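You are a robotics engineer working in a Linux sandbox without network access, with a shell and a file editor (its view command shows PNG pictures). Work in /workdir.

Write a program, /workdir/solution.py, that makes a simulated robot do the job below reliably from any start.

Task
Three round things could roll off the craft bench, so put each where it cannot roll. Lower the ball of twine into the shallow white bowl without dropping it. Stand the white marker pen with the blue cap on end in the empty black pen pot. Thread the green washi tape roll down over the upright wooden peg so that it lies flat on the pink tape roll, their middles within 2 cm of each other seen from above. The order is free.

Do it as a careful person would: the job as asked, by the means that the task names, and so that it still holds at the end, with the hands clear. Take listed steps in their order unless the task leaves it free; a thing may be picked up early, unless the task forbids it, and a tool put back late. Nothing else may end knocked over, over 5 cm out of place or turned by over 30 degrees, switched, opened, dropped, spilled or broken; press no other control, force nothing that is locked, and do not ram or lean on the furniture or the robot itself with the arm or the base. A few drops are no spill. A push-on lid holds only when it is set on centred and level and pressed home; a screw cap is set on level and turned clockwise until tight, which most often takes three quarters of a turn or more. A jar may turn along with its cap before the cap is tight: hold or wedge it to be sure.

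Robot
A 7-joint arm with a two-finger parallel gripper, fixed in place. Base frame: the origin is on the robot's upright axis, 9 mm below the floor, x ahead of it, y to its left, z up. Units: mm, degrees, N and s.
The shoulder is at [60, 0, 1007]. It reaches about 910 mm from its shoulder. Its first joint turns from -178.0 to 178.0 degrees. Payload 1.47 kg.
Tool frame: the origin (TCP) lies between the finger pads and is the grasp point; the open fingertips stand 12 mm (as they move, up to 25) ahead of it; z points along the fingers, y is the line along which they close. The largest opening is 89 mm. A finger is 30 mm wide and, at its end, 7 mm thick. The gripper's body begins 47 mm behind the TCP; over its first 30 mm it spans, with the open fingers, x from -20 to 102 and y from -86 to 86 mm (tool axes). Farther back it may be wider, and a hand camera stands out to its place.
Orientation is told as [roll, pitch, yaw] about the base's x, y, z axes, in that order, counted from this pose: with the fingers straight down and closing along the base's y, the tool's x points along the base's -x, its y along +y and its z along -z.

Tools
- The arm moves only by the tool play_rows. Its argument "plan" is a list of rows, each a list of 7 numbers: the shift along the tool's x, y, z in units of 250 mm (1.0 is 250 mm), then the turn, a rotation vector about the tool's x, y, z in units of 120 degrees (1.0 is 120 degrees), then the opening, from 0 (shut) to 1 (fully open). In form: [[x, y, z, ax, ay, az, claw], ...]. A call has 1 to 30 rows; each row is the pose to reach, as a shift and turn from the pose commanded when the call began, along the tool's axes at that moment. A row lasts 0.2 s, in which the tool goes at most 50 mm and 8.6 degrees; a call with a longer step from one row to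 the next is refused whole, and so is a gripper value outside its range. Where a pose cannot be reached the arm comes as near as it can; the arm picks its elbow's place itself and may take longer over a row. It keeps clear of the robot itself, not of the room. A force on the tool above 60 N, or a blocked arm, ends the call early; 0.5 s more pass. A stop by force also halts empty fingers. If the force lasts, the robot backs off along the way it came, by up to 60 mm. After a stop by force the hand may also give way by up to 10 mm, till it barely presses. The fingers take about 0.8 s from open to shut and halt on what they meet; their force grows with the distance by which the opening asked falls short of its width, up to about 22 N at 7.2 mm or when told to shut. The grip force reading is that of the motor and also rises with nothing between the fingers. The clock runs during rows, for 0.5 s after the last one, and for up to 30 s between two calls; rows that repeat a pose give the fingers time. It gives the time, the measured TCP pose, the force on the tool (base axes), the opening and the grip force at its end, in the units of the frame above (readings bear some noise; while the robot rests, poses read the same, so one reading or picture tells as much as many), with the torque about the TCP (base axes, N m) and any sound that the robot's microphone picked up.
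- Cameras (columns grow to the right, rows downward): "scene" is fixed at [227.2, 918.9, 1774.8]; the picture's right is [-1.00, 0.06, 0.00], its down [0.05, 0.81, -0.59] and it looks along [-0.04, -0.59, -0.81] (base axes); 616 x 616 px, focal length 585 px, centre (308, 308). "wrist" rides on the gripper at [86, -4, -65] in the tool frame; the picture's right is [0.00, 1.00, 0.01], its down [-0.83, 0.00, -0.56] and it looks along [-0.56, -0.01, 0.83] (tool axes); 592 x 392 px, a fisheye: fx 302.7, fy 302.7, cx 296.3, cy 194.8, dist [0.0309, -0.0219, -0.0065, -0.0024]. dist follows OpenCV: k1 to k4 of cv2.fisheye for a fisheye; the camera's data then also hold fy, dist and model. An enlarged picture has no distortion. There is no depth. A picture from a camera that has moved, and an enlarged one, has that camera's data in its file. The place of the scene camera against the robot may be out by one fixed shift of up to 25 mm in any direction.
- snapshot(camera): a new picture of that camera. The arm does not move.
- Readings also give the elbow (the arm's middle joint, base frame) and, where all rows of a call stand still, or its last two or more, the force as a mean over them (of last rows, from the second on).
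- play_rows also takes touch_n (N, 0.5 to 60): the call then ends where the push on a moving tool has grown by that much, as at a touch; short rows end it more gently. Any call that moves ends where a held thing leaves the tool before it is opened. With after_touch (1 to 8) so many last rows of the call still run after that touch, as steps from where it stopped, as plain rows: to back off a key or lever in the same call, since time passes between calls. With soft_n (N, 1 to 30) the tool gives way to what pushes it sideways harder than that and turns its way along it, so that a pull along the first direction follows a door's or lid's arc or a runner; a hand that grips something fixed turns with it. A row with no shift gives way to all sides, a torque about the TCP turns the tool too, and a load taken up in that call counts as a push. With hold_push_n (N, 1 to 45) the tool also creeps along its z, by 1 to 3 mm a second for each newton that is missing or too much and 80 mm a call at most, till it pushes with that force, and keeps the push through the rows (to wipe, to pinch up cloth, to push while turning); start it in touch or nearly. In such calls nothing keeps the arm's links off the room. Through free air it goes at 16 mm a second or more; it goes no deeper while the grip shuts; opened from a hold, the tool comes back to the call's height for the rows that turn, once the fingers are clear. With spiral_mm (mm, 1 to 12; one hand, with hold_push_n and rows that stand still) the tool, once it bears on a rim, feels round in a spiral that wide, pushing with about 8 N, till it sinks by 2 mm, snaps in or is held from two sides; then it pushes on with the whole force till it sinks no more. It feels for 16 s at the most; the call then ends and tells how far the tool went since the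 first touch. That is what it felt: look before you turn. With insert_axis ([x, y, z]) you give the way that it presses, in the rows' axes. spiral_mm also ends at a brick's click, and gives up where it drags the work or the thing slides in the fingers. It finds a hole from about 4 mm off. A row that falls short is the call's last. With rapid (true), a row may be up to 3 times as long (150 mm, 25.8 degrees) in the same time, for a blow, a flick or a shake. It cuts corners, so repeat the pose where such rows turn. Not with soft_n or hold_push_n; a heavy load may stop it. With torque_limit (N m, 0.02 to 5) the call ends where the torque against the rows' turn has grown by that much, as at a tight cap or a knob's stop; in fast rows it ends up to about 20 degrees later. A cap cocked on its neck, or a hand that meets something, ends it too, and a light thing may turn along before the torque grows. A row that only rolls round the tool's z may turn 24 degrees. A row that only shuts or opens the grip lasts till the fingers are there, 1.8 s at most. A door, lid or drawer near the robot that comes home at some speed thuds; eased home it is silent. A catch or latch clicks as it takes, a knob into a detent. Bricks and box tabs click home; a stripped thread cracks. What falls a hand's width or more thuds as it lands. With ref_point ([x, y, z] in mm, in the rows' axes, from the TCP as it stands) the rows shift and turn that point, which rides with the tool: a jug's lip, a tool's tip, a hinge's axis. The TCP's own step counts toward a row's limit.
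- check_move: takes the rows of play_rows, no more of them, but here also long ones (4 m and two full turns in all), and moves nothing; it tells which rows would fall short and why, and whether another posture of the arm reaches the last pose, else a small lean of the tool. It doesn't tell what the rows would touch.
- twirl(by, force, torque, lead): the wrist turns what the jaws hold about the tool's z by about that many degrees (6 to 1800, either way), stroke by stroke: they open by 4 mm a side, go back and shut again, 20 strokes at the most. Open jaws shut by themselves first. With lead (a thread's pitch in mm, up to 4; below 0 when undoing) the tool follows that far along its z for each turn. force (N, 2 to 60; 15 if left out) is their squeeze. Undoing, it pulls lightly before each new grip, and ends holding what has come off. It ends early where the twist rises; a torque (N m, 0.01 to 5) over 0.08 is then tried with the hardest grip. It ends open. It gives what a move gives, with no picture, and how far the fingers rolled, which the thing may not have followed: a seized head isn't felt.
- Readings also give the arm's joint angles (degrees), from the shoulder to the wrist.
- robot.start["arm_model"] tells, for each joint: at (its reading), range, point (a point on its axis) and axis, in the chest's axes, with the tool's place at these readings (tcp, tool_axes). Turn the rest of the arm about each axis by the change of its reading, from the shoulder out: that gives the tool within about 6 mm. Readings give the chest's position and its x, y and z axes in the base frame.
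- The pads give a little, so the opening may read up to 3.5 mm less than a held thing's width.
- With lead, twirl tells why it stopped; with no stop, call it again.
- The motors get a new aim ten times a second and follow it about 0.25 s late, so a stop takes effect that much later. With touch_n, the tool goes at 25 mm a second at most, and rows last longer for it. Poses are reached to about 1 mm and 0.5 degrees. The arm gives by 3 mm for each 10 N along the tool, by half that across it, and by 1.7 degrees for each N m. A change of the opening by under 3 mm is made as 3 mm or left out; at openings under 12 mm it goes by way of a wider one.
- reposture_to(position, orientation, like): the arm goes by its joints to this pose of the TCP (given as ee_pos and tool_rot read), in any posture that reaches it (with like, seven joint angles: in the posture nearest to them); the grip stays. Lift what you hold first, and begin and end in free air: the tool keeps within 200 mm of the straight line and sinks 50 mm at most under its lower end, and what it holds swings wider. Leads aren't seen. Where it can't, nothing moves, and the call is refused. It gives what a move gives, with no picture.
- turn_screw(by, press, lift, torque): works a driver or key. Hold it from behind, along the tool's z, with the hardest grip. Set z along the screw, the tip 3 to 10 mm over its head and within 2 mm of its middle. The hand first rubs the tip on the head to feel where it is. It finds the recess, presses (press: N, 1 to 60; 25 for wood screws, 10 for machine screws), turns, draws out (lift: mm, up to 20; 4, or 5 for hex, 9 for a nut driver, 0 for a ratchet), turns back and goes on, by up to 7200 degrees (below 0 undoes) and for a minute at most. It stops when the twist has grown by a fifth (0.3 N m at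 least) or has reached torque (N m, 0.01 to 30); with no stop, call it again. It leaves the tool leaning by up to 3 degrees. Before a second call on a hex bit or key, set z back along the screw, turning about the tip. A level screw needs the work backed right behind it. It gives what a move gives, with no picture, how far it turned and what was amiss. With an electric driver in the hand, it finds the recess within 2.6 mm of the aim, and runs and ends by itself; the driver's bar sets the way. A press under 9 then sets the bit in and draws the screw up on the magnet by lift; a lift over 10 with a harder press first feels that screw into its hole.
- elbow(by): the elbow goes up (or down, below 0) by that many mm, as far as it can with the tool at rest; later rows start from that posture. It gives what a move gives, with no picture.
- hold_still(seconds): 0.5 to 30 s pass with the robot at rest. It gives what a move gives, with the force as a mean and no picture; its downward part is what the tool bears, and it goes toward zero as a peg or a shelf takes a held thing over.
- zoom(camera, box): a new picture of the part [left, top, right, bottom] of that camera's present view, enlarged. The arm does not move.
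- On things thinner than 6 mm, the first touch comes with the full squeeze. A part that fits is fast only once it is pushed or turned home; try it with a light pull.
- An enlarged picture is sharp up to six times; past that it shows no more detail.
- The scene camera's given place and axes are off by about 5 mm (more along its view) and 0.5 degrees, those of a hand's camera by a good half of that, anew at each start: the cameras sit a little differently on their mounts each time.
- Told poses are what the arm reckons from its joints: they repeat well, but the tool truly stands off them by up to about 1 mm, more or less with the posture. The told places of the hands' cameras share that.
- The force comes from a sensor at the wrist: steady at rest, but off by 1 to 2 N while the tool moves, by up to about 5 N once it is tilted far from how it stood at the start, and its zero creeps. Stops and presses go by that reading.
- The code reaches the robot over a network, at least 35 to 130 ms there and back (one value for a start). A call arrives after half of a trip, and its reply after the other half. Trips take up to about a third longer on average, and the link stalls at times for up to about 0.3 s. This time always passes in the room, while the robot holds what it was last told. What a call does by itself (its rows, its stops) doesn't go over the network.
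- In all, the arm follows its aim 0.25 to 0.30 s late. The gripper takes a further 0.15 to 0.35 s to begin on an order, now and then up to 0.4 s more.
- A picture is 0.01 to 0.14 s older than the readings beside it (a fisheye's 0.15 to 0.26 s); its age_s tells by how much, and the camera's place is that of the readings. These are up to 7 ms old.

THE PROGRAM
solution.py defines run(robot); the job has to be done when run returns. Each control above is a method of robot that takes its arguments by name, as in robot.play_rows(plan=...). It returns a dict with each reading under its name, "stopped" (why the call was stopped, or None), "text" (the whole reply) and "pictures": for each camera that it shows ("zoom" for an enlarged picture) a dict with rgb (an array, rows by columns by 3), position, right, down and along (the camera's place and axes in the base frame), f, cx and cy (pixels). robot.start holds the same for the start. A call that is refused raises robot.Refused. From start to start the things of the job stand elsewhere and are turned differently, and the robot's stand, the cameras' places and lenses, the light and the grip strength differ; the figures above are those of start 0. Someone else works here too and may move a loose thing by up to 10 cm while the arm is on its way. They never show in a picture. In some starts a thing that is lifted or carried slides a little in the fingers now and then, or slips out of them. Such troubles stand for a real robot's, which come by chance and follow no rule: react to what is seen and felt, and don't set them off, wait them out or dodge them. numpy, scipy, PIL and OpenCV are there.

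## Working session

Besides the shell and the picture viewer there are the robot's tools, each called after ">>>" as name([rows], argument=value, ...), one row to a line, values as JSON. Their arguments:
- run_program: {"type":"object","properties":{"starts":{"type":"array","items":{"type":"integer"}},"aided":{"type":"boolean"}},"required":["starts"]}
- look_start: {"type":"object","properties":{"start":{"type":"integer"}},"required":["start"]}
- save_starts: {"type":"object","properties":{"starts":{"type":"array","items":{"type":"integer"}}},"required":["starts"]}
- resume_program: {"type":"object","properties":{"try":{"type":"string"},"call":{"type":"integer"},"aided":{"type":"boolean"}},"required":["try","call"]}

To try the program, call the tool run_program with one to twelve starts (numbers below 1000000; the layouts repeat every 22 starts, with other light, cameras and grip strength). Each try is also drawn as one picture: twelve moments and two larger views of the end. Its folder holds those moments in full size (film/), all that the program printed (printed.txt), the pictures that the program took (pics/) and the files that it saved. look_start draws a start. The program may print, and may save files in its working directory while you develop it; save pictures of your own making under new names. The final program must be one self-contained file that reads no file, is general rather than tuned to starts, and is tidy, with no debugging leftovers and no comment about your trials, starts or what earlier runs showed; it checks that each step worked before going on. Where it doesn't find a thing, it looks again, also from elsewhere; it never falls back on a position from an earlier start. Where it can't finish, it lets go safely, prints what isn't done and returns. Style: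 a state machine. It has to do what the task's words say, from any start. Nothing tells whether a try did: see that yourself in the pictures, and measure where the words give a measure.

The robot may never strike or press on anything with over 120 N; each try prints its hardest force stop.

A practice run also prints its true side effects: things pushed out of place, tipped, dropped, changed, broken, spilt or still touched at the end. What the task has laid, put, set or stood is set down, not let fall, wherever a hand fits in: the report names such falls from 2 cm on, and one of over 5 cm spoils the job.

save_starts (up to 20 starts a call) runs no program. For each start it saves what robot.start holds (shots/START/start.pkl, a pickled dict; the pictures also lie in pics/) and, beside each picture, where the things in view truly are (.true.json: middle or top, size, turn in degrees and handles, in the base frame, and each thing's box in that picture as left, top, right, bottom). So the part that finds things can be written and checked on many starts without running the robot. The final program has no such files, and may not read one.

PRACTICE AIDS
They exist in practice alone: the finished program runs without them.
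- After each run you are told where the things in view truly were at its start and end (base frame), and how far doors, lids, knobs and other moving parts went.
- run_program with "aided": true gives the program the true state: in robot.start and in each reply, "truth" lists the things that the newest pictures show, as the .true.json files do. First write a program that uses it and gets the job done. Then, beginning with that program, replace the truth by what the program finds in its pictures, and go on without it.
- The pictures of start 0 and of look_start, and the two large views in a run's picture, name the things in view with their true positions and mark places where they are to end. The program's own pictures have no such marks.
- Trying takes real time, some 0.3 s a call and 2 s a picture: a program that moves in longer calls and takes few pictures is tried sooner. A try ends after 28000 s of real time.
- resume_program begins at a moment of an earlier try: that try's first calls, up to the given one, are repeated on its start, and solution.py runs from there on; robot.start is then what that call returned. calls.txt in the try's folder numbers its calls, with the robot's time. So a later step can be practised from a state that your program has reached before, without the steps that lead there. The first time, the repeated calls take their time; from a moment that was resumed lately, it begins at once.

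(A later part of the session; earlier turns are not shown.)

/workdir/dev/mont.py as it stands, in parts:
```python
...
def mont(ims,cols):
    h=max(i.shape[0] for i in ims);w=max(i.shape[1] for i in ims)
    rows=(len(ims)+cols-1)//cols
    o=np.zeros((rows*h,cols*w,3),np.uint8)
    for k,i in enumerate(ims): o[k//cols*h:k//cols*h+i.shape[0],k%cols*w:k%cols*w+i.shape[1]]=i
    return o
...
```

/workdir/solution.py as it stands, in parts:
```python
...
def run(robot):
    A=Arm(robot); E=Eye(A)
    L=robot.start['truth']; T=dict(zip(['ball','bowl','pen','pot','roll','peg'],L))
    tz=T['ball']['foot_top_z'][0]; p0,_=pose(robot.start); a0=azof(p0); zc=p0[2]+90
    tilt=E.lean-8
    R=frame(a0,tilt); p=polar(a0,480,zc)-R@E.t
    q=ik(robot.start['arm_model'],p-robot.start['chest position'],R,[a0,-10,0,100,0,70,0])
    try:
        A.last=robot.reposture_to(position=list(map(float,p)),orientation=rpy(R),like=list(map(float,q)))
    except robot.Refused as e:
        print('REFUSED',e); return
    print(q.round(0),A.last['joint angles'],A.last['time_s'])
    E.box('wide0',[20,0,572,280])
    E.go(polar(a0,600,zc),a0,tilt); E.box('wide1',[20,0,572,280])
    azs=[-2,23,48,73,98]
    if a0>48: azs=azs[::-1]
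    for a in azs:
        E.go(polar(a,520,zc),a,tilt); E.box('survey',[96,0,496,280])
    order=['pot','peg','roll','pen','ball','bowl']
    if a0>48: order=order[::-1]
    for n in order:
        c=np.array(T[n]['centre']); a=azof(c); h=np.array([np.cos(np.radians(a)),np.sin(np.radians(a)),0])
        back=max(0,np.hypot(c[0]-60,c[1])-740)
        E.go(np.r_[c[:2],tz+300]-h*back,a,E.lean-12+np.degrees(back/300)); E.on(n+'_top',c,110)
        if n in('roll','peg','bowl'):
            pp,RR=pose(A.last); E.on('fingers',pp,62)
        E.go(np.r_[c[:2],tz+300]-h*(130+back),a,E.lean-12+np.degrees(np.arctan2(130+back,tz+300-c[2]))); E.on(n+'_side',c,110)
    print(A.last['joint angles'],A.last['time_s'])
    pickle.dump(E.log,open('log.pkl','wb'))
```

>>> run_program(starts=[0,1,2,3,4,5,6,7,8,9,10], aided=true)

```text
start 0: the program ran to its end; ended at 40 s after 41 calls; force stops 0; side effects: none; picture: runs/004_start0/film.png
truly, at the start (base frame, mm): ball of twine middle [441.0, 136.0, 883.0], turned -29.0 degrees; bead dish middle [579.0, 25.0, 865.0], turned -130.0 degrees; marker pen middle [322.0, 389.0, 856.0], turned 76.0 degrees; pen pot middle [142.0, 738.0, 900.0], turned 123.0 degrees; washi tape roll middle [567.0, 248.0, 854.0], turned -116.0 degrees; washi tape roll middle [351.0, 541.0, 866.0], turned 3.0 degrees
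truly, at the end (base frame, mm): ball of twine middle [441.0, 136.0, 883.0], turned -29.0 degrees; bead dish middle [579.0, 25.0, 865.0], turned -130.0 degrees; marker pen middle [322.0, 389.0, 856.0], turned 76.0 degrees; pen pot middle [142.0, 738.0, 900.0], turned 123.0 degrees; washi tape roll middle [567.0, 248.0, 854.0], turned -116.0 degrees; washi tape roll middle [351.0, 541.0, 866.0], turned 3.0 degrees; blue blending brush middle [666.0, 237.0, 888.0], turned 6.0 degrees; red blending brush middle [736.0, 172.0, 888.0], turned -60.0 degrees; end of the washi roll middle [622.0, 338.0, 854.0], turned -49.0 degrees; washi tape roll middle [630.0, 366.0, 854.0], turned -49.0 degrees
truly, parts that move: blue ink pad lid turns from 0 (shut) to 178 (open) degrees: -0 at the start, -0 to -0 on the way, -0 at the end; red ink pad lid turns from 0 (shut) to 178 (open) degrees: -0 at the start, -0 to -0 on the way, -0 at the end; folded card front turns from 0 (shut) to 180 (open) degrees: 31 at the start, 31 to 31 on the way, 31 at the end
[  1. -25.  -0. 108.   0.  71.  -1.] [0.4, -25.0, -0.2, 107.8, 0.1, 70.9, -0.9] 3.5
[-5.0, -51.6, 9.8, 166.8, 21.1, 18.2, -15.4] 40.3

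start 1: the program ran to its end; ended at 39 s after 41 calls; force stops 0; side effects: none; picture: runs/004_start1/film.png
truly, at the start (base frame, mm): ball of twine middle [530.0, 197.0, 870.0], turned -28.0 degrees; bead dish middle [679.0, 132.0, 853.0], turned 48.0 degrees; marker pen middle [215.0, 518.0, 844.0], turned 76.0 degrees; pen pot middle [170.0, 697.0, 885.0], turned 54.0 degrees; washi tape roll middle [460.0, 464.0, 843.0], turned 12.0 degrees; washi tape roll middle [388.0, 571.0, 856.0], turned -121.0 degrees
truly, at the end (base frame, mm): ball of twine middle [530.0, 197.0, 870.0], turned -28.0 degrees; bead dish middle [679.0, 132.0, 853.0], turned 48.0 degrees; marker pen middle [215.0, 518.0, 844.0], turned 76.0 degrees; pen pot middle [170.0, 697.0, 885.0], turned 54.0 degrees; washi tape roll middle [460.0, 464.0, 843.0], turned 12.0 degrees; washi tape roll middle [388.0, 571.0, 856.0], turned -121.0 degrees; tape peg stand middle [384.0, 570.0, 899.0], turned -47.0 degrees; white card middle [479.0, 714.0, 835.0], turned -43.0 degrees
truly, parts that move: folded card front turns from 0 (shut) to 180 (open) degrees: 31 at the start, 31 to 31 on the way, 31 at the end; blue ink pad lid turns from 0 (shut) to 178 (open) degrees: -0 at the start, -0 to -0 on the way, -0 at the end; red ink pad lid turns from 0 (shut) to 178 (open) degrees: -0 at the start, -0 to -0 on the way, -0 at the end
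[ 77. -24.  -0. 105.   0.  72.  -0.] [74.1, -24.1, 2.1, 104.8, 1.3, 72.5, -1.1] 2.8
[87.4, -4.5, -6.4, 137.3, 1.1, -3.1, -1.4] 38.5

start 2: the program ran to its end; ended at 40 s after 41 calls; force stops 0; side effects: none; picture: runs/004_start2/film.png
truly, at the start (base frame, mm): ball of twine middle [517.0, 143.0, 855.0], turned -179.0 degrees; bead dish middle [698.0, 43.0, 838.0], turned -59.0 degrees; marker pen middle [343.0, 315.0, 830.0], turned -12.0 degrees; pen pot middle [111.0, 696.0, 872.0], turned -74.0 degrees; washi tape roll middle [468.0, 411.0, 828.0], turned -74.0 degrees; washi tape roll middle [426.0, 533.0, 840.0], turned 80.0 degrees
truly, at the end (base frame, mm): ball of twine middle [517.0, 143.0, 855.0], turned -179.0 degrees; bead dish middle [698.0, 43.0, 838.0], turned -59.0 degrees; marker pen middle [343.0, 315.0, 830.0], turned -12.0 degrees; pen pot middle [111.0, 696.0, 872.0], turned -74.0 degrees; washi tape roll middle [468.0, 411.0, 828.0], turned -74.0 degrees; washi tape roll middle [426.0, 533.0, 840.0], turned 80.0 degrees; tape peg stand middle [422.0, 536.0, 881.0], turned -48.0 degrees
truly, parts that move: folded card front turns from 0 (shut) to 180 (open) degrees: 31 at the start, 31 to 31 on the way, 31 at the end; blue ink pad lid turns from 0 (shut) to 178 (open) degrees: -0 at the start, -0 to -0 on the way, -0 at the end; red ink pad lid turns from 0 (shut) to 178 (open) degrees: -0 at the start, -0 to -0 on the way, -0 at the end
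[ 86. -26.   0. 114.  -0.  66.   0.] [82.5, -26.3, 2.2, 114.3, 1.2, 66.0, -1.0] 2.6
[90.4, -4.6, -4.9, 139.6, -1.7, -4.8, 1.2] 39.7

start 3: the program ran to its end; ended at 41 s after 41 calls; force stops 0; side effects: none; picture: runs/004_start3/film.png
truly, at the start (base frame, mm): ball of twine middle [485.0, 315.0, 842.0], turned 149.0 degrees; bead dish middle [592.0, 170.0, 826.0], turned 36.0 degrees; marker pen middle [436.0, 399.0, 818.0], turned 27.0 degrees; pen pot middle [29.0, 750.0, 862.0], turned -103.0 degrees; washi tape roll middle [303.0, 432.0, 816.0], turned 25.0 degrees; washi tape roll middle [304.0, 589.0, 829.0], turned -29.0 degrees
truly, at the end (base frame, mm): ball of twine middle [485.0, 315.0, 842.0], turned 149.0 degrees; bead dish middle [592.0, 170.0, 826.0], turned 36.0 degrees; marker pen middle [436.0, 399.0, 818.0], turned 27.0 degrees; pen pot middle [29.0, 750.0, 862.0], turned -103.0 degrees; washi tape roll middle [303.0, 432.0, 816.0], turned 25.0 degrees; washi tape roll middle [304.0, 589.0, 829.0], turned -29.0 degrees; tape peg stand middle [299.0, 586.0, 872.0], turned -55.0 degrees; blue ink pad lid middle [297.0, 895.0, 846.0], turned to -0.0 degrees (shut 0.0, open 178.0); blue ink pad middle [301.0, 893.0, 839.0], turned 60.0 degrees; red ink pad lid middle [300.0, 891.0, 827.0], turned to -0.0 degrees (shut 0.0, open 178.0); white card middle [403.0, 724.0, 809.0], turned -42.0 degrees; red ink pad middle [300.0, 891.0, 816.0], turned 62.0 degrees; stencil blank middle [103.0, 990.0, 809.0], turned -41.0 degrees
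truly, parts that move: blue ink pad lid turns from 0 (shut) to 178 (open) degrees: -0 at the start, -0 to -0 on the way, -0 at the end; red ink pad lid turns from 0 (shut) to 178 (open) degrees: -0 at the start, -0 to -0 on the way, -0 at the end
[ 96. -25.  -0. 106.   0.  75.  -0.] [92.6, -24.7, 2.1, 106.7, 1.4, 74.8, -1.4] 2.5
[99.3, 3.4, -5.3, 132.7, 11.7, -5.0, -10.8] 40.5

start 4: the program ran to its end; ended at 39 s after 41 calls; force stops 0; side effects: none; picture: runs/004_start4/film.png
truly, at the start (base frame, mm): ball of twine middle [517.0, 424.0, 853.0], turned -147.0 degrees; bead dish middle [631.0, 279.0, 837.0], turned 111.0 degrees; marker pen middle [315.0, 398.0, 829.0], turned 37.0 degrees; pen pot middle [145.0, 614.0, 873.0], turned 89.0 degrees; washi tape roll middle [249.0, 471.0, 827.0], turned 74.0 degrees; washi tape roll middle [314.0, 575.0, 839.0], turned -113.0 degrees
truly, at the end (base frame, mm): ball of twine middle [517.0, 424.0, 853.0], turned -147.0 degrees; bead dish middle [631.0, 279.0, 837.0], turned 111.0 degrees; marker pen middle [315.0, 398.0, 829.0], turned 37.0 degrees; pen pot middle [145.0, 614.0, 873.0], turned 89.0 degrees; washi tape roll middle [249.0, 471.0, 827.0], turned 74.0 degrees; washi tape roll middle [314.0, 575.0, 839.0], turned -113.0 degrees; red blending brush middle [743.0, 278.0, 860.0], turned -54.0 degrees; blue blending brush middle [684.0, 389.0, 860.0], turned -19.0 degrees; end of the washi roll middle [613.0, 425.0, 827.0], turned -41.0 degrees; washi tape roll middle [616.0, 453.0, 827.0], turned -41.0 degrees; green blending brush middle [813.0, 364.0, 860.0], turned 12.0 degrees; washi tape strip middle [731.0, 483.0, 838.0], turned -46.0 degrees; green card middle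 [856.0, 277.0, 819.0], turned -44.0 degrees; acrylic stamping block middle [736.0, 518.0, 828.0], turned -55.0 degrees; washi tape strip middle [766.0, 507.0, 838.0], turned -64.0 degrees; tape peg stand middle [308.0, 574.0, 881.0], turned -46.0 degrees
truly, parts that move: blue ink pad lid turns from 0 (shut) to 178 (open) degrees: -0 at the start, -0 to -0 on the way, -0 at the end; red ink pad lid turns from 0 (shut) to 178 (open) degrees: -0 at the start, -0 to -0 on the way, -0 at the end
[  4. -26.  -1. 115.   0.  70.  -1.] [4.0, -25.7, -0.3, 114.8, 0.3, 69.9, -1.0] 3.6
[12.7, -19.7, 15.1, 149.1, 21.6, 8.6, -17.4] 38.4

start 5: the program ran to its end; ended at 46 s after 41 calls; force stops 0; side effects: none; picture: runs/004_start5/film.png
truly, at the start (base frame, mm): ball of twine middle [476.0, 245.0, 750.0], turned 38.0 degrees; bead dish middle [620.0, 129.0, 736.0], turned -144.0 degrees; marker pen middle [333.0, 367.0, 729.0], turned 2.0 degrees; pen pot middle [8.0, 688.0, 767.0], turned 151.0 degrees; washi tape roll middle [473.0, 367.0, 727.0], turned -51.0 degrees; washi tape roll middle [313.0, 561.0, 738.0], turned -51.0 degrees
truly, at the end (base frame, mm): ball of twine middle [476.0, 245.0, 750.0], turned 38.0 degrees; bead dish middle [620.0, 129.0, 736.0], turned -144.0 degrees; marker pen middle [333.0, 367.0, 729.0], turned 2.0 degrees; pen pot middle [8.0, 688.0, 767.0], turned 151.0 degrees; washi tape roll middle [473.0, 367.0, 727.0], turned -51.0 degrees; washi tape roll middle [313.0, 561.0, 738.0], turned -51.0 degrees; red blending brush middle [666.0, 293.0, 757.0], turned -21.0 degrees; blue blending brush middle [637.0, 354.0, 757.0], turned -70.0 degrees; end of the washi roll middle [595.0, 415.0,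 727.0], turned -41.0 degrees; washi tape roll middle [598.0, 439.0, 727.0], turned -41.0 degrees; green card middle [810.0, 287.0, 720.0], turned -44.0 degrees
truly, parts that move: blue ink pad lid turns from 0 (shut) to 178 (open) degrees: -0 at the start, -0 to -0 on the way, -0 at the end; red ink pad lid turns from 0 (shut) to 178 (open) degrees: -0 at the start, -0 to -0 on the way, -0 at the end; folded card front turns from 0 (shut) to 180 (open) degrees: 31 at the start, 31 to 31 on the way, 31 at the end
[ 43. -27.   0. 127.  -0.  60.   0.] [42.3, -27.2, 1.2, 127.4, 0.6, 59.8, -0.1] 3.5
[85.9, -79.4, -74.6, 158.2, -107.0, 63.0, 62.0] 45.9

start 6: the program ran to its end; ended at 40 s after 41 calls; force stops 0; side effects: none; picture: runs/004_start6/film.png
truly, at the start (base frame, mm): ball of twine middle [476.0, 325.0, 865.0], turned -36.0 degrees; bead dish middle [525.0, 204.0, 849.0], turned 164.0 degrees; marker pen middle [236.0, 555.0, 841.0], turned -17.0 degrees; pen pot middle [57.0, 743.0, 884.0], turned -91.0 degrees; washi tape roll middle [408.0, 510.0, 839.0], turned -160.0 degrees; washi tape roll middle [324.0, 607.0, 851.0], turned -2.0 degrees; tape peg stand middle [321.0, 612.0, 892.0], turned -27.0 degrees
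truly, at the end (base frame, mm): ball of twine middle [476.0, 325.0, 865.0], turned -36.0 degrees; bead dish middle [525.0, 204.0, 849.0], turned 164.0 degrees; marker pen middle [236.0, 555.0, 841.0], turned -17.0 degrees; pen pot middle [57.0, 743.0, 884.0], turned -91.0 degrees; washi tape roll middle [408.0, 510.0, 839.0], turned -160.0 degrees; washi tape roll middle [324.0, 607.0, 851.0], turned -2.0 degrees; tape peg stand middle [321.0, 612.0, 892.0], turned -27.0 degrees; blue ink pad lid middle [230.0, 898.0, 868.0], turned to -0.0 degrees (shut 0.0, open 178.0); blue ink pad middle [232.0, 894.0, 860.0], turned 30.0 degrees; red ink pad lid middle [230.0, 893.0, 848.0], turned to -0.0 degrees (shut 0.0, open 178.0); red ink pad middle [230.0, 893.0, 838.0], turned 32.0 degrees; white card middle [399.0, 749.0, 831.0], turned -36.0 degrees
truly, parts that move: blue ink pad lid turns from 0 (shut) to 178 (open) degrees: -0 at the start, -0 to -0 on the way, -0 at the end; red ink pad lid turns from 0 (shut) to 178 (open) degrees: -0 at the start, -0 to -0 on the way, -0 at the end
[ 74. -24.  -1. 111.   0.  74.  -1.] [71.1, -23.8, 1.4, 110.6, 1.3, 74.3, -1.8] 2.8
[83.5, -0.1, 6.3, 128.9, 2.2, 7.6, -2.4] 39.7

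start 7: the program ran to its end; ended at 45 s after 41 calls; force stops 0; side effects: none; picture: runs/004_start7/film.png
truly, at the start (base frame, mm): ball of twine middle [446.0, 257.0, 769.0], turned -23.0 degrees; bead dish middle [684.0, 15.0, 755.0], turned 163.0 degrees; marker pen middle [372.0, 337.0, 748.0], turned -152.0 degrees; pen pot middle [146.0, 606.0, 787.0], turned 60.0 degrees; washi tape roll middle [300.0, 407.0, 746.0], turned -180.0 degrees; washi tape roll middle [392.0, 523.0, 757.0], turned -142.0 degrees
truly, at the end (base frame, mm): ball of twine middle [446.0, 257.0, 769.0], turned -23.0 degrees; bead dish middle [684.0, 15.0, 755.0], turned 163.0 degrees; marker pen middle [372.0, 337.0, 748.0], turned -152.0 degrees; pen pot middle [146.0, 606.0, 787.0], turned 60.0 degrees; washi tape roll middle [300.0, 407.0, 746.0], turned -180.0 degrees; washi tape roll middle [392.0, 523.0, 757.0], turned -142.0 degrees; red blending brush middle [724.0, 198.0, 776.0], turned -37.0 degrees; blue blending brush middle [670.0, 275.0, 776.0], turned -58.0 degrees; green blending brush middle [728.0, 300.0, 776.0], turned -35.0 degrees; end of the washi roll middle [656.0, 339.0, 746.0], turned -49.0 degrees; green card middle [853.0, 179.0, 739.0], turned -52.0 degrees; washi tape roll middle [663.0, 364.0, 746.0], turned -49.0 degrees
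truly, parts that move: blue ink pad lid turns from 0 (shut) to 178 (open) degrees: -0 at the start, -0 to -0 on the way, -0 at the end; red ink pad lid turns from 0 (shut) to 178 (open) degrees: -0 at the start, -0 to -0 on the way, -0 at the end; folded card front turns from 0 (shut) to 180 (open) degrees: 31 at the start, 31 to 31 on the way, 31 at the end
[  6. -28.  -1. 123.   0.  64.  -1.] [6.0, -27.8, -0.8, 122.8, 0.0, 63.9, -1.0] 3.5
[77.8, -64.8, -75.8, 148.7, -103.0, 50.2, 63.7] 44.9

start 8: the program ran to its end; ended at 43 s after 41 calls; force stops 0; side effects: none; picture: runs/004_start8/film.png
truly, at the start (base frame, mm): ball of twine middle [415.0, 342.0, 881.0], turned 69.0 degrees; bead dish middle [489.0, 113.0, 864.0], turned -118.0 degrees; marker pen middle [330.0, 297.0, 854.0], turned -44.0 degrees; pen pot middle [230.0, 414.0, 897.0], turned 50.0 degrees; washi tape roll middle [498.0, 372.0, 853.0], turned 34.0 degrees; washi tape roll middle [308.0, 557.0, 867.0], turned 176.0 degrees
truly, at the end (base frame, mm): ball of twine middle [415.0, 342.0, 881.0], turned 69.0 degrees; bead dish middle [489.0, 113.0, 864.0], turned -118.0 degrees; marker pen middle [330.0, 297.0, 854.0], turned -44.0 degrees; pen pot middle [230.0, 414.0, 897.0], turned 50.0 degrees; washi tape roll middle [498.0, 372.0, 853.0], turned 34.0 degrees; washi tape roll middle [308.0, 557.0, 867.0], turned 176.0 degrees; tape peg stand middle [309.0, 553.0, 915.0], turned -38.0 degrees
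truly, parts that move: blue ink pad lid turns from 0 (shut) to 178 (open) degrees: -0 at the start, -0 to -0 on the way, -0 at the end; red ink pad lid turns from 0 (shut) to 178 (open) degrees: -0 at the start, -0 to -0 on the way, -0 at the end
[ 54. -20.  -0.  97.   0.  82.  -0.] [51.4, -20.4, 1.4, 96.8, 0.9, 82.1, -1.1] 3.3
[65.9, -77.9, 1.4, 174.6, 3.0, 38.1, -2.4] 42.8

start 9: the program ran to its end; ended at 44 s after 41 calls; force stops 0; side effects: none; picture: runs/004_start9/film.png
truly, at the start (base frame, mm): ball of twine middle [545.0, 154.0, 779.0], turned 164.0 degrees; bead dish middle [726.0, -61.0, 764.0], turned -61.0 degrees; marker pen middle [510.0, 302.0, 756.0], turned 48.0 degrees; pen pot middle [223.0, 794.0, 794.0], turned 5.0 degrees; washi tape roll middle [564.0, 426.0, 755.0], turned 62.0 degrees; washi tape roll middle [442.0, 513.0, 767.0], turned -31.0 degrees
truly, at the end (base frame, mm): ball of twine middle [545.0, 154.0, 779.0], turned 164.0 degrees; bead dish middle [726.0, -61.0, 764.0], turned -61.0 degrees; marker pen middle [510.0, 302.0, 756.0], turned 48.0 degrees; pen pot middle [223.0, 794.0, 794.0], turned 5.0 degrees; washi tape roll middle [564.0, 426.0, 755.0], turned 62.0 degrees; washi tape roll middle [442.0, 513.0, 767.0], turned -31.0 degrees; blue blending brush middle [749.0, 287.0, 786.0], turned -16.0 degrees; red blending brush middle [801.0, 256.0, 786.0], turned -79.0 degrees; folded card front middle [960.0, 32.0, 775.0], turned to 31.0 degrees (shut 0.0, open 180.0); folded card middle [959.0, 25.0, 748.0], turned -96.0 degrees; green card middle [905.0, 171.0, 748.0], turned -53.0 degrees; end of the washi roll middle [705.0, 338.0, 755.0], turned -50.0 degrees
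truly, parts that move: blue ink pad lid turns from 0 (shut) to 178 (open) degrees: -0 at the start, -0 to -0 on the way, -0 at the end; red ink pad lid turns from 0 (shut) to 178 (open) degrees: -0 at the start, -0 to -0 on the way, -0 at the end; folded card front turns from 0 (shut) to 180 (open) degrees: 31 at the start, 31 to 31 on the way, 31 at the end
[ 19. -26.   0. 117.  -0.  70.   0.] [18.9, -25.6, 0.4, 116.9, 0.0, 69.8, 0.2] 3.4
[-22.1, -5.7, 19.7, 147.5, 14.0, -1.9, -10.4] 43.9

start 10: the program ran to its end; ended at 43 s after 41 calls; force stops 0; side effects: none; picture: runs/004_start10/film.png
truly, at the start (base frame, mm): ball of twine middle [474.0, 208.0, 762.0], turned 124.0 degrees; bead dish middle [574.0, 141.0, 746.0], turned -90.0 degrees; marker pen middle [211.0, 486.0, 738.0], turned 172.0 degrees; pen pot middle [274.0, 678.0, 778.0], turned 169.0 degrees; washi tape roll middle [312.0, 416.0, 736.0], turned -4.0 degrees; washi tape roll middle [385.0, 503.0, 747.0], turned 84.0 degrees; tape peg stand middle [381.0, 506.0, 783.0], turned -47.0 degrees; white card middle [484.0, 611.0, 729.0], turned -47.0 degrees
truly, at the end (base frame, mm): ball of twine middle [474.0, 208.0, 762.0], turned 124.0 degrees; bead dish middle [574.0, 141.0, 746.0], turned -90.0 degrees; marker pen middle [211.0, 486.0, 738.0], turned 172.0 degrees; pen pot middle [274.0, 678.0, 778.0], turned 169.0 degrees; washi tape roll middle [312.0, 416.0, 736.0], turned -4.0 degrees; washi tape roll middle [385.0, 503.0, 747.0], turned 84.0 degrees; tape peg stand middle [381.0, 506.0, 783.0], turned -47.0 degrees; blue ink pad lid middle [341.0, 799.0, 760.0], turned to -0.0 degrees (shut 0.0, open 178.0); blue ink pad middle [341.0, 795.0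, 753.0], turned -3.0 degrees; white card middle [484.0, 611.0, 729.0], turned -47.0 degrees; red ink pad lid middle [340.0, 795.0, 744.0], turned to -0.0 degrees (shut 0.0, open 178.0); red ink pad middle [340.0, 795.0, 735.0], turned -1.0 degrees; stencil blank middle [202.0, 870.0, 729.0], turned 2.0 degrees; damask stencil middle [557.0, 532.0, 730.0], turned -66.0 degrees; tape runner middle [506.0, 800.0, 738.0], turned 99.0 degrees; daisy die middle [366.0, 919.0, 730.0], turned -12.0 degrees
truly, parts that move: blue ink pad lid turns from 0 (shut) to 178 (open) degrees: -0 at the start, -0 to -0 on the way, -0 at the end; red ink pad lid turns from 0 (shut) to 178 (open) degrees: -0 at the start, -0 to -0 on the way, -0 at the end
[ 58. -30.   0. 136.  -0.  48.   1.] [56.8, -30.0, 1.7, 136.7, 1.1, 47.9, -0.5] 3.2
[94.5, 12.0, -26.1, 140.7, -16.9, -21.4, 17.3] 43.1
```

```bash
cd /workdir; ls runs; cat > dev/data.py <<'E'
import pickle,cv2,glob,numpy as np
def load(s,run='00[45]'):
    L=pickle.load(open(sorted(glob.glob(f'/workdir/runs/{run}_start{s}/log.pkl'))[-1],'rb'))
    for e in L: e['pic']['rgb']=cv2.imdecode(e['pic']['rgb'],1)
    T=dict(zip(['ball','bowl','pen','pot','roll','pink'],L[0]['truth']))
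    for e in L:
        for t in e['truth']:
            if t['name']=='tape peg stand': T['peg']=t
    return L,T
E
cat > dev/show.py <<'E'
import sys; sys.path.insert(0,'dev')
from data import *; from mont import mont
L,T=load(int(sys.argv[1]))
cv2.imwrite('view/a.png',mont([cv2.resize(e['pic']['rgb'][:,:,::-1],(320,320),interpolation=cv2.INTER_AREA) for e in L],6))
E
python3 dev/show.py 8
```

```text
003_start20
004_start0
004_start1
004_start10
004_start2
004_start3
004_start4
004_start5
004_start6
004_start7
004_start8
004_start9
```

View /workdir/view/a.png

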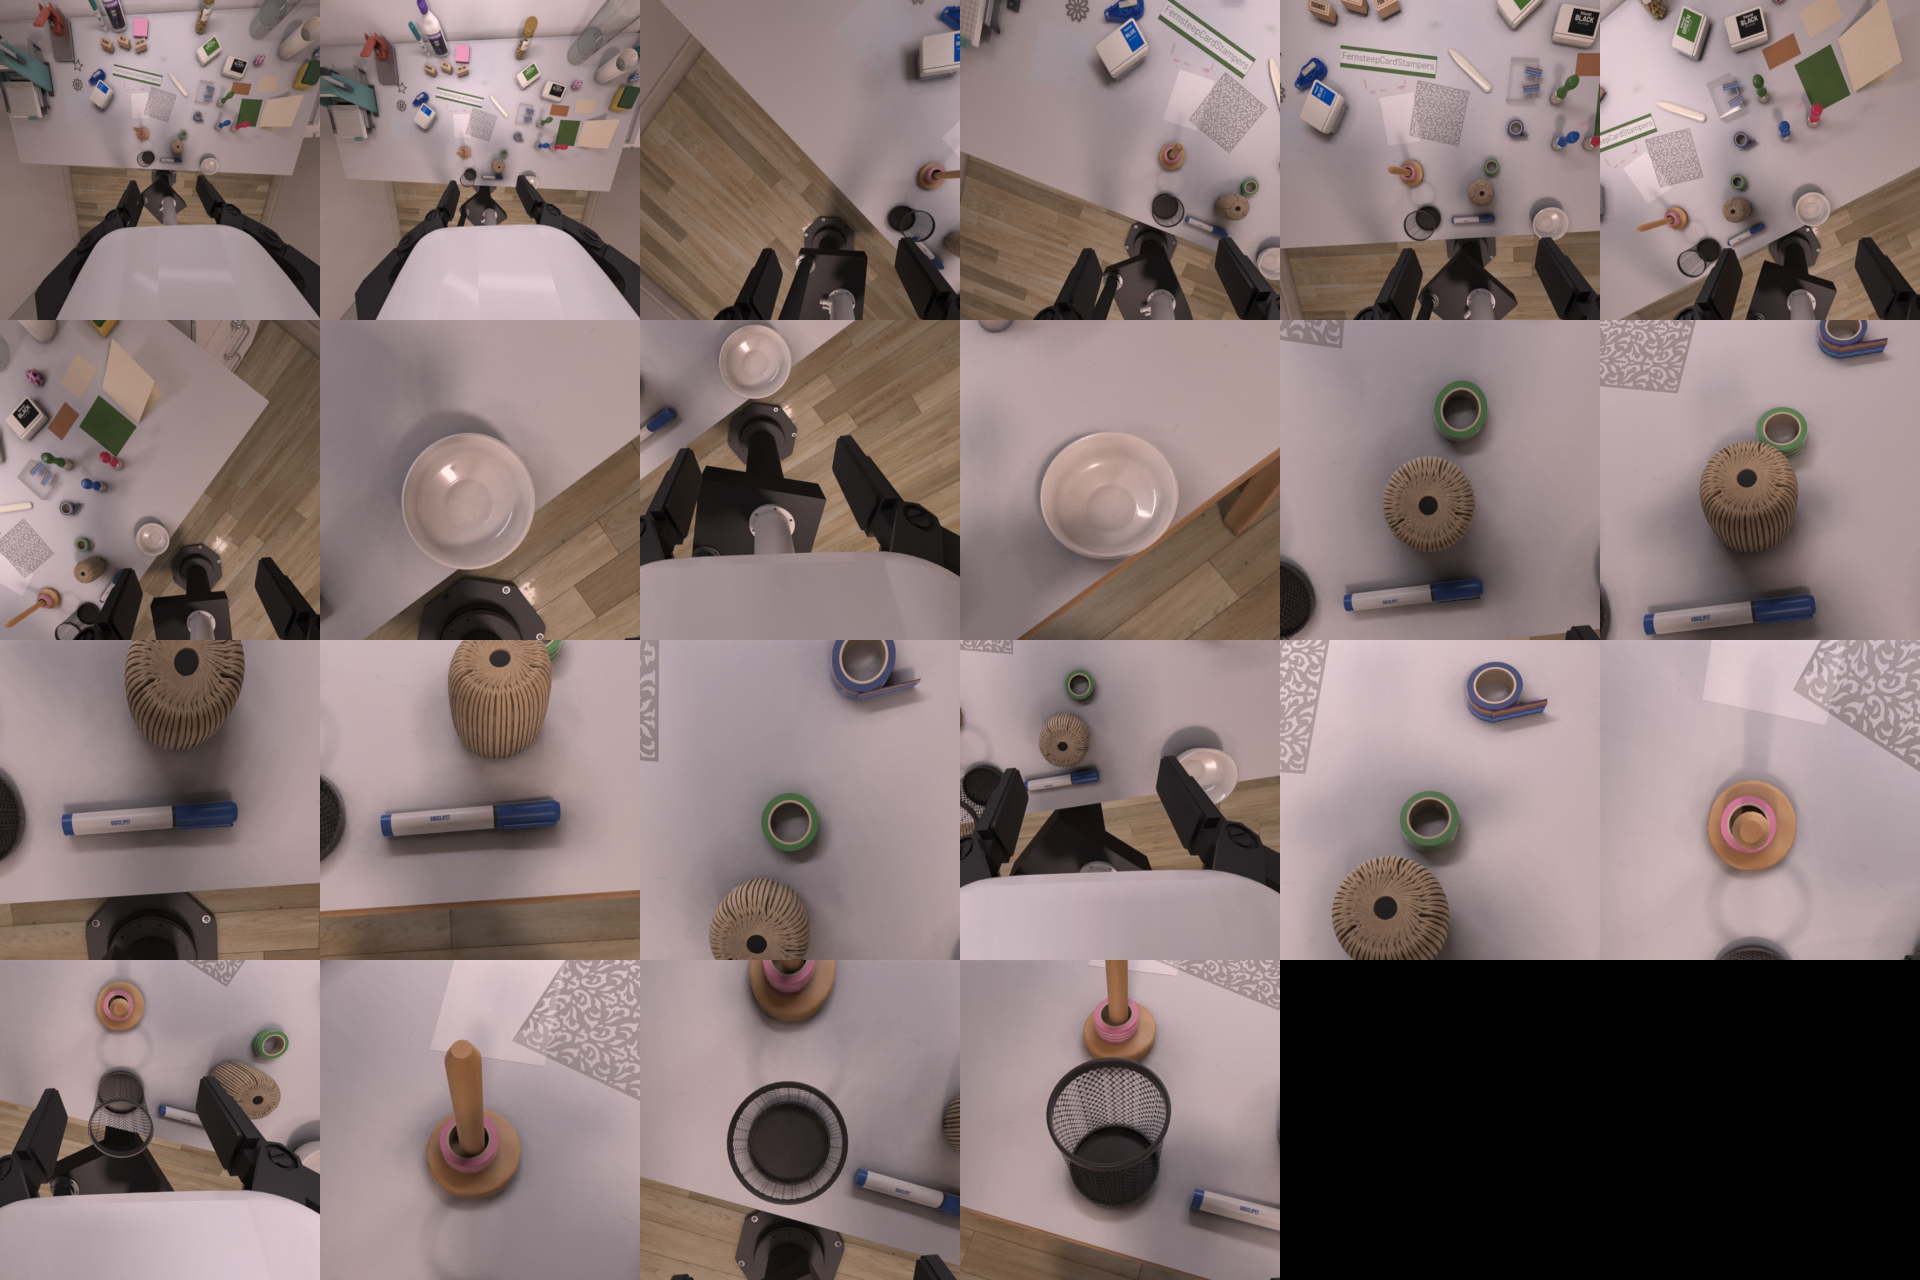

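```bash
cd /workdir; sed -i "s/E.box('survey',\[96,0,496,280\])/E.box('survey',[96,0,496,330])/; s/E.box('wide0',\[20,0,572,280\])/E.box('wide0',[46,0,546,260])/; s/E.box('wide1',\[20,0,572,280\])/E.box('wide1',[46,0,546,260])/; /if n in('roll','peg','bowl'):/,+1d; /print(/d" solution.py; sed -i "s/    except robot.Refused as e:/    except robot.Refused as e: return/" solution.py; tail -28 solution.py | head -14
```

```text
    def go(s,C,az,tilt):
        R=frame(az,tilt); return s.A.move(np.array(C)-R@s.t,R,hold=2)
def polar(az,r,z): return np.array([60+r*np.cos(np.radians(az)),r*np.sin(np.radians(az)),z])
def azof(p): return np.degrees(np.arctan2(p[1],p[0]-60))
def run(robot):
    A=Arm(robot); E=Eye(A)
    L=robot.start['truth']; T=dict(zip(['ball','bowl','pen','pot','roll','peg'],L))
    tz=T['ball']['foot_top_z'][0]; p0,_=pose(robot.start); a0=azof(p0); zc=p0[2]+90
    tilt=E.lean-8
    R=frame(a0,tilt); p=polar(a0,480,zc)-R@E.t
    q=ik(robot.start['arm_model'],p-robot.start['chest position'],R,[a0,-10,0,100,0,70,0])
    try:
        A.last=robot.reposture_to(position=list(map(float,p)),orientation=rpy(R),like=list(map(float,q)))
    except robot.Refused as e: return
```

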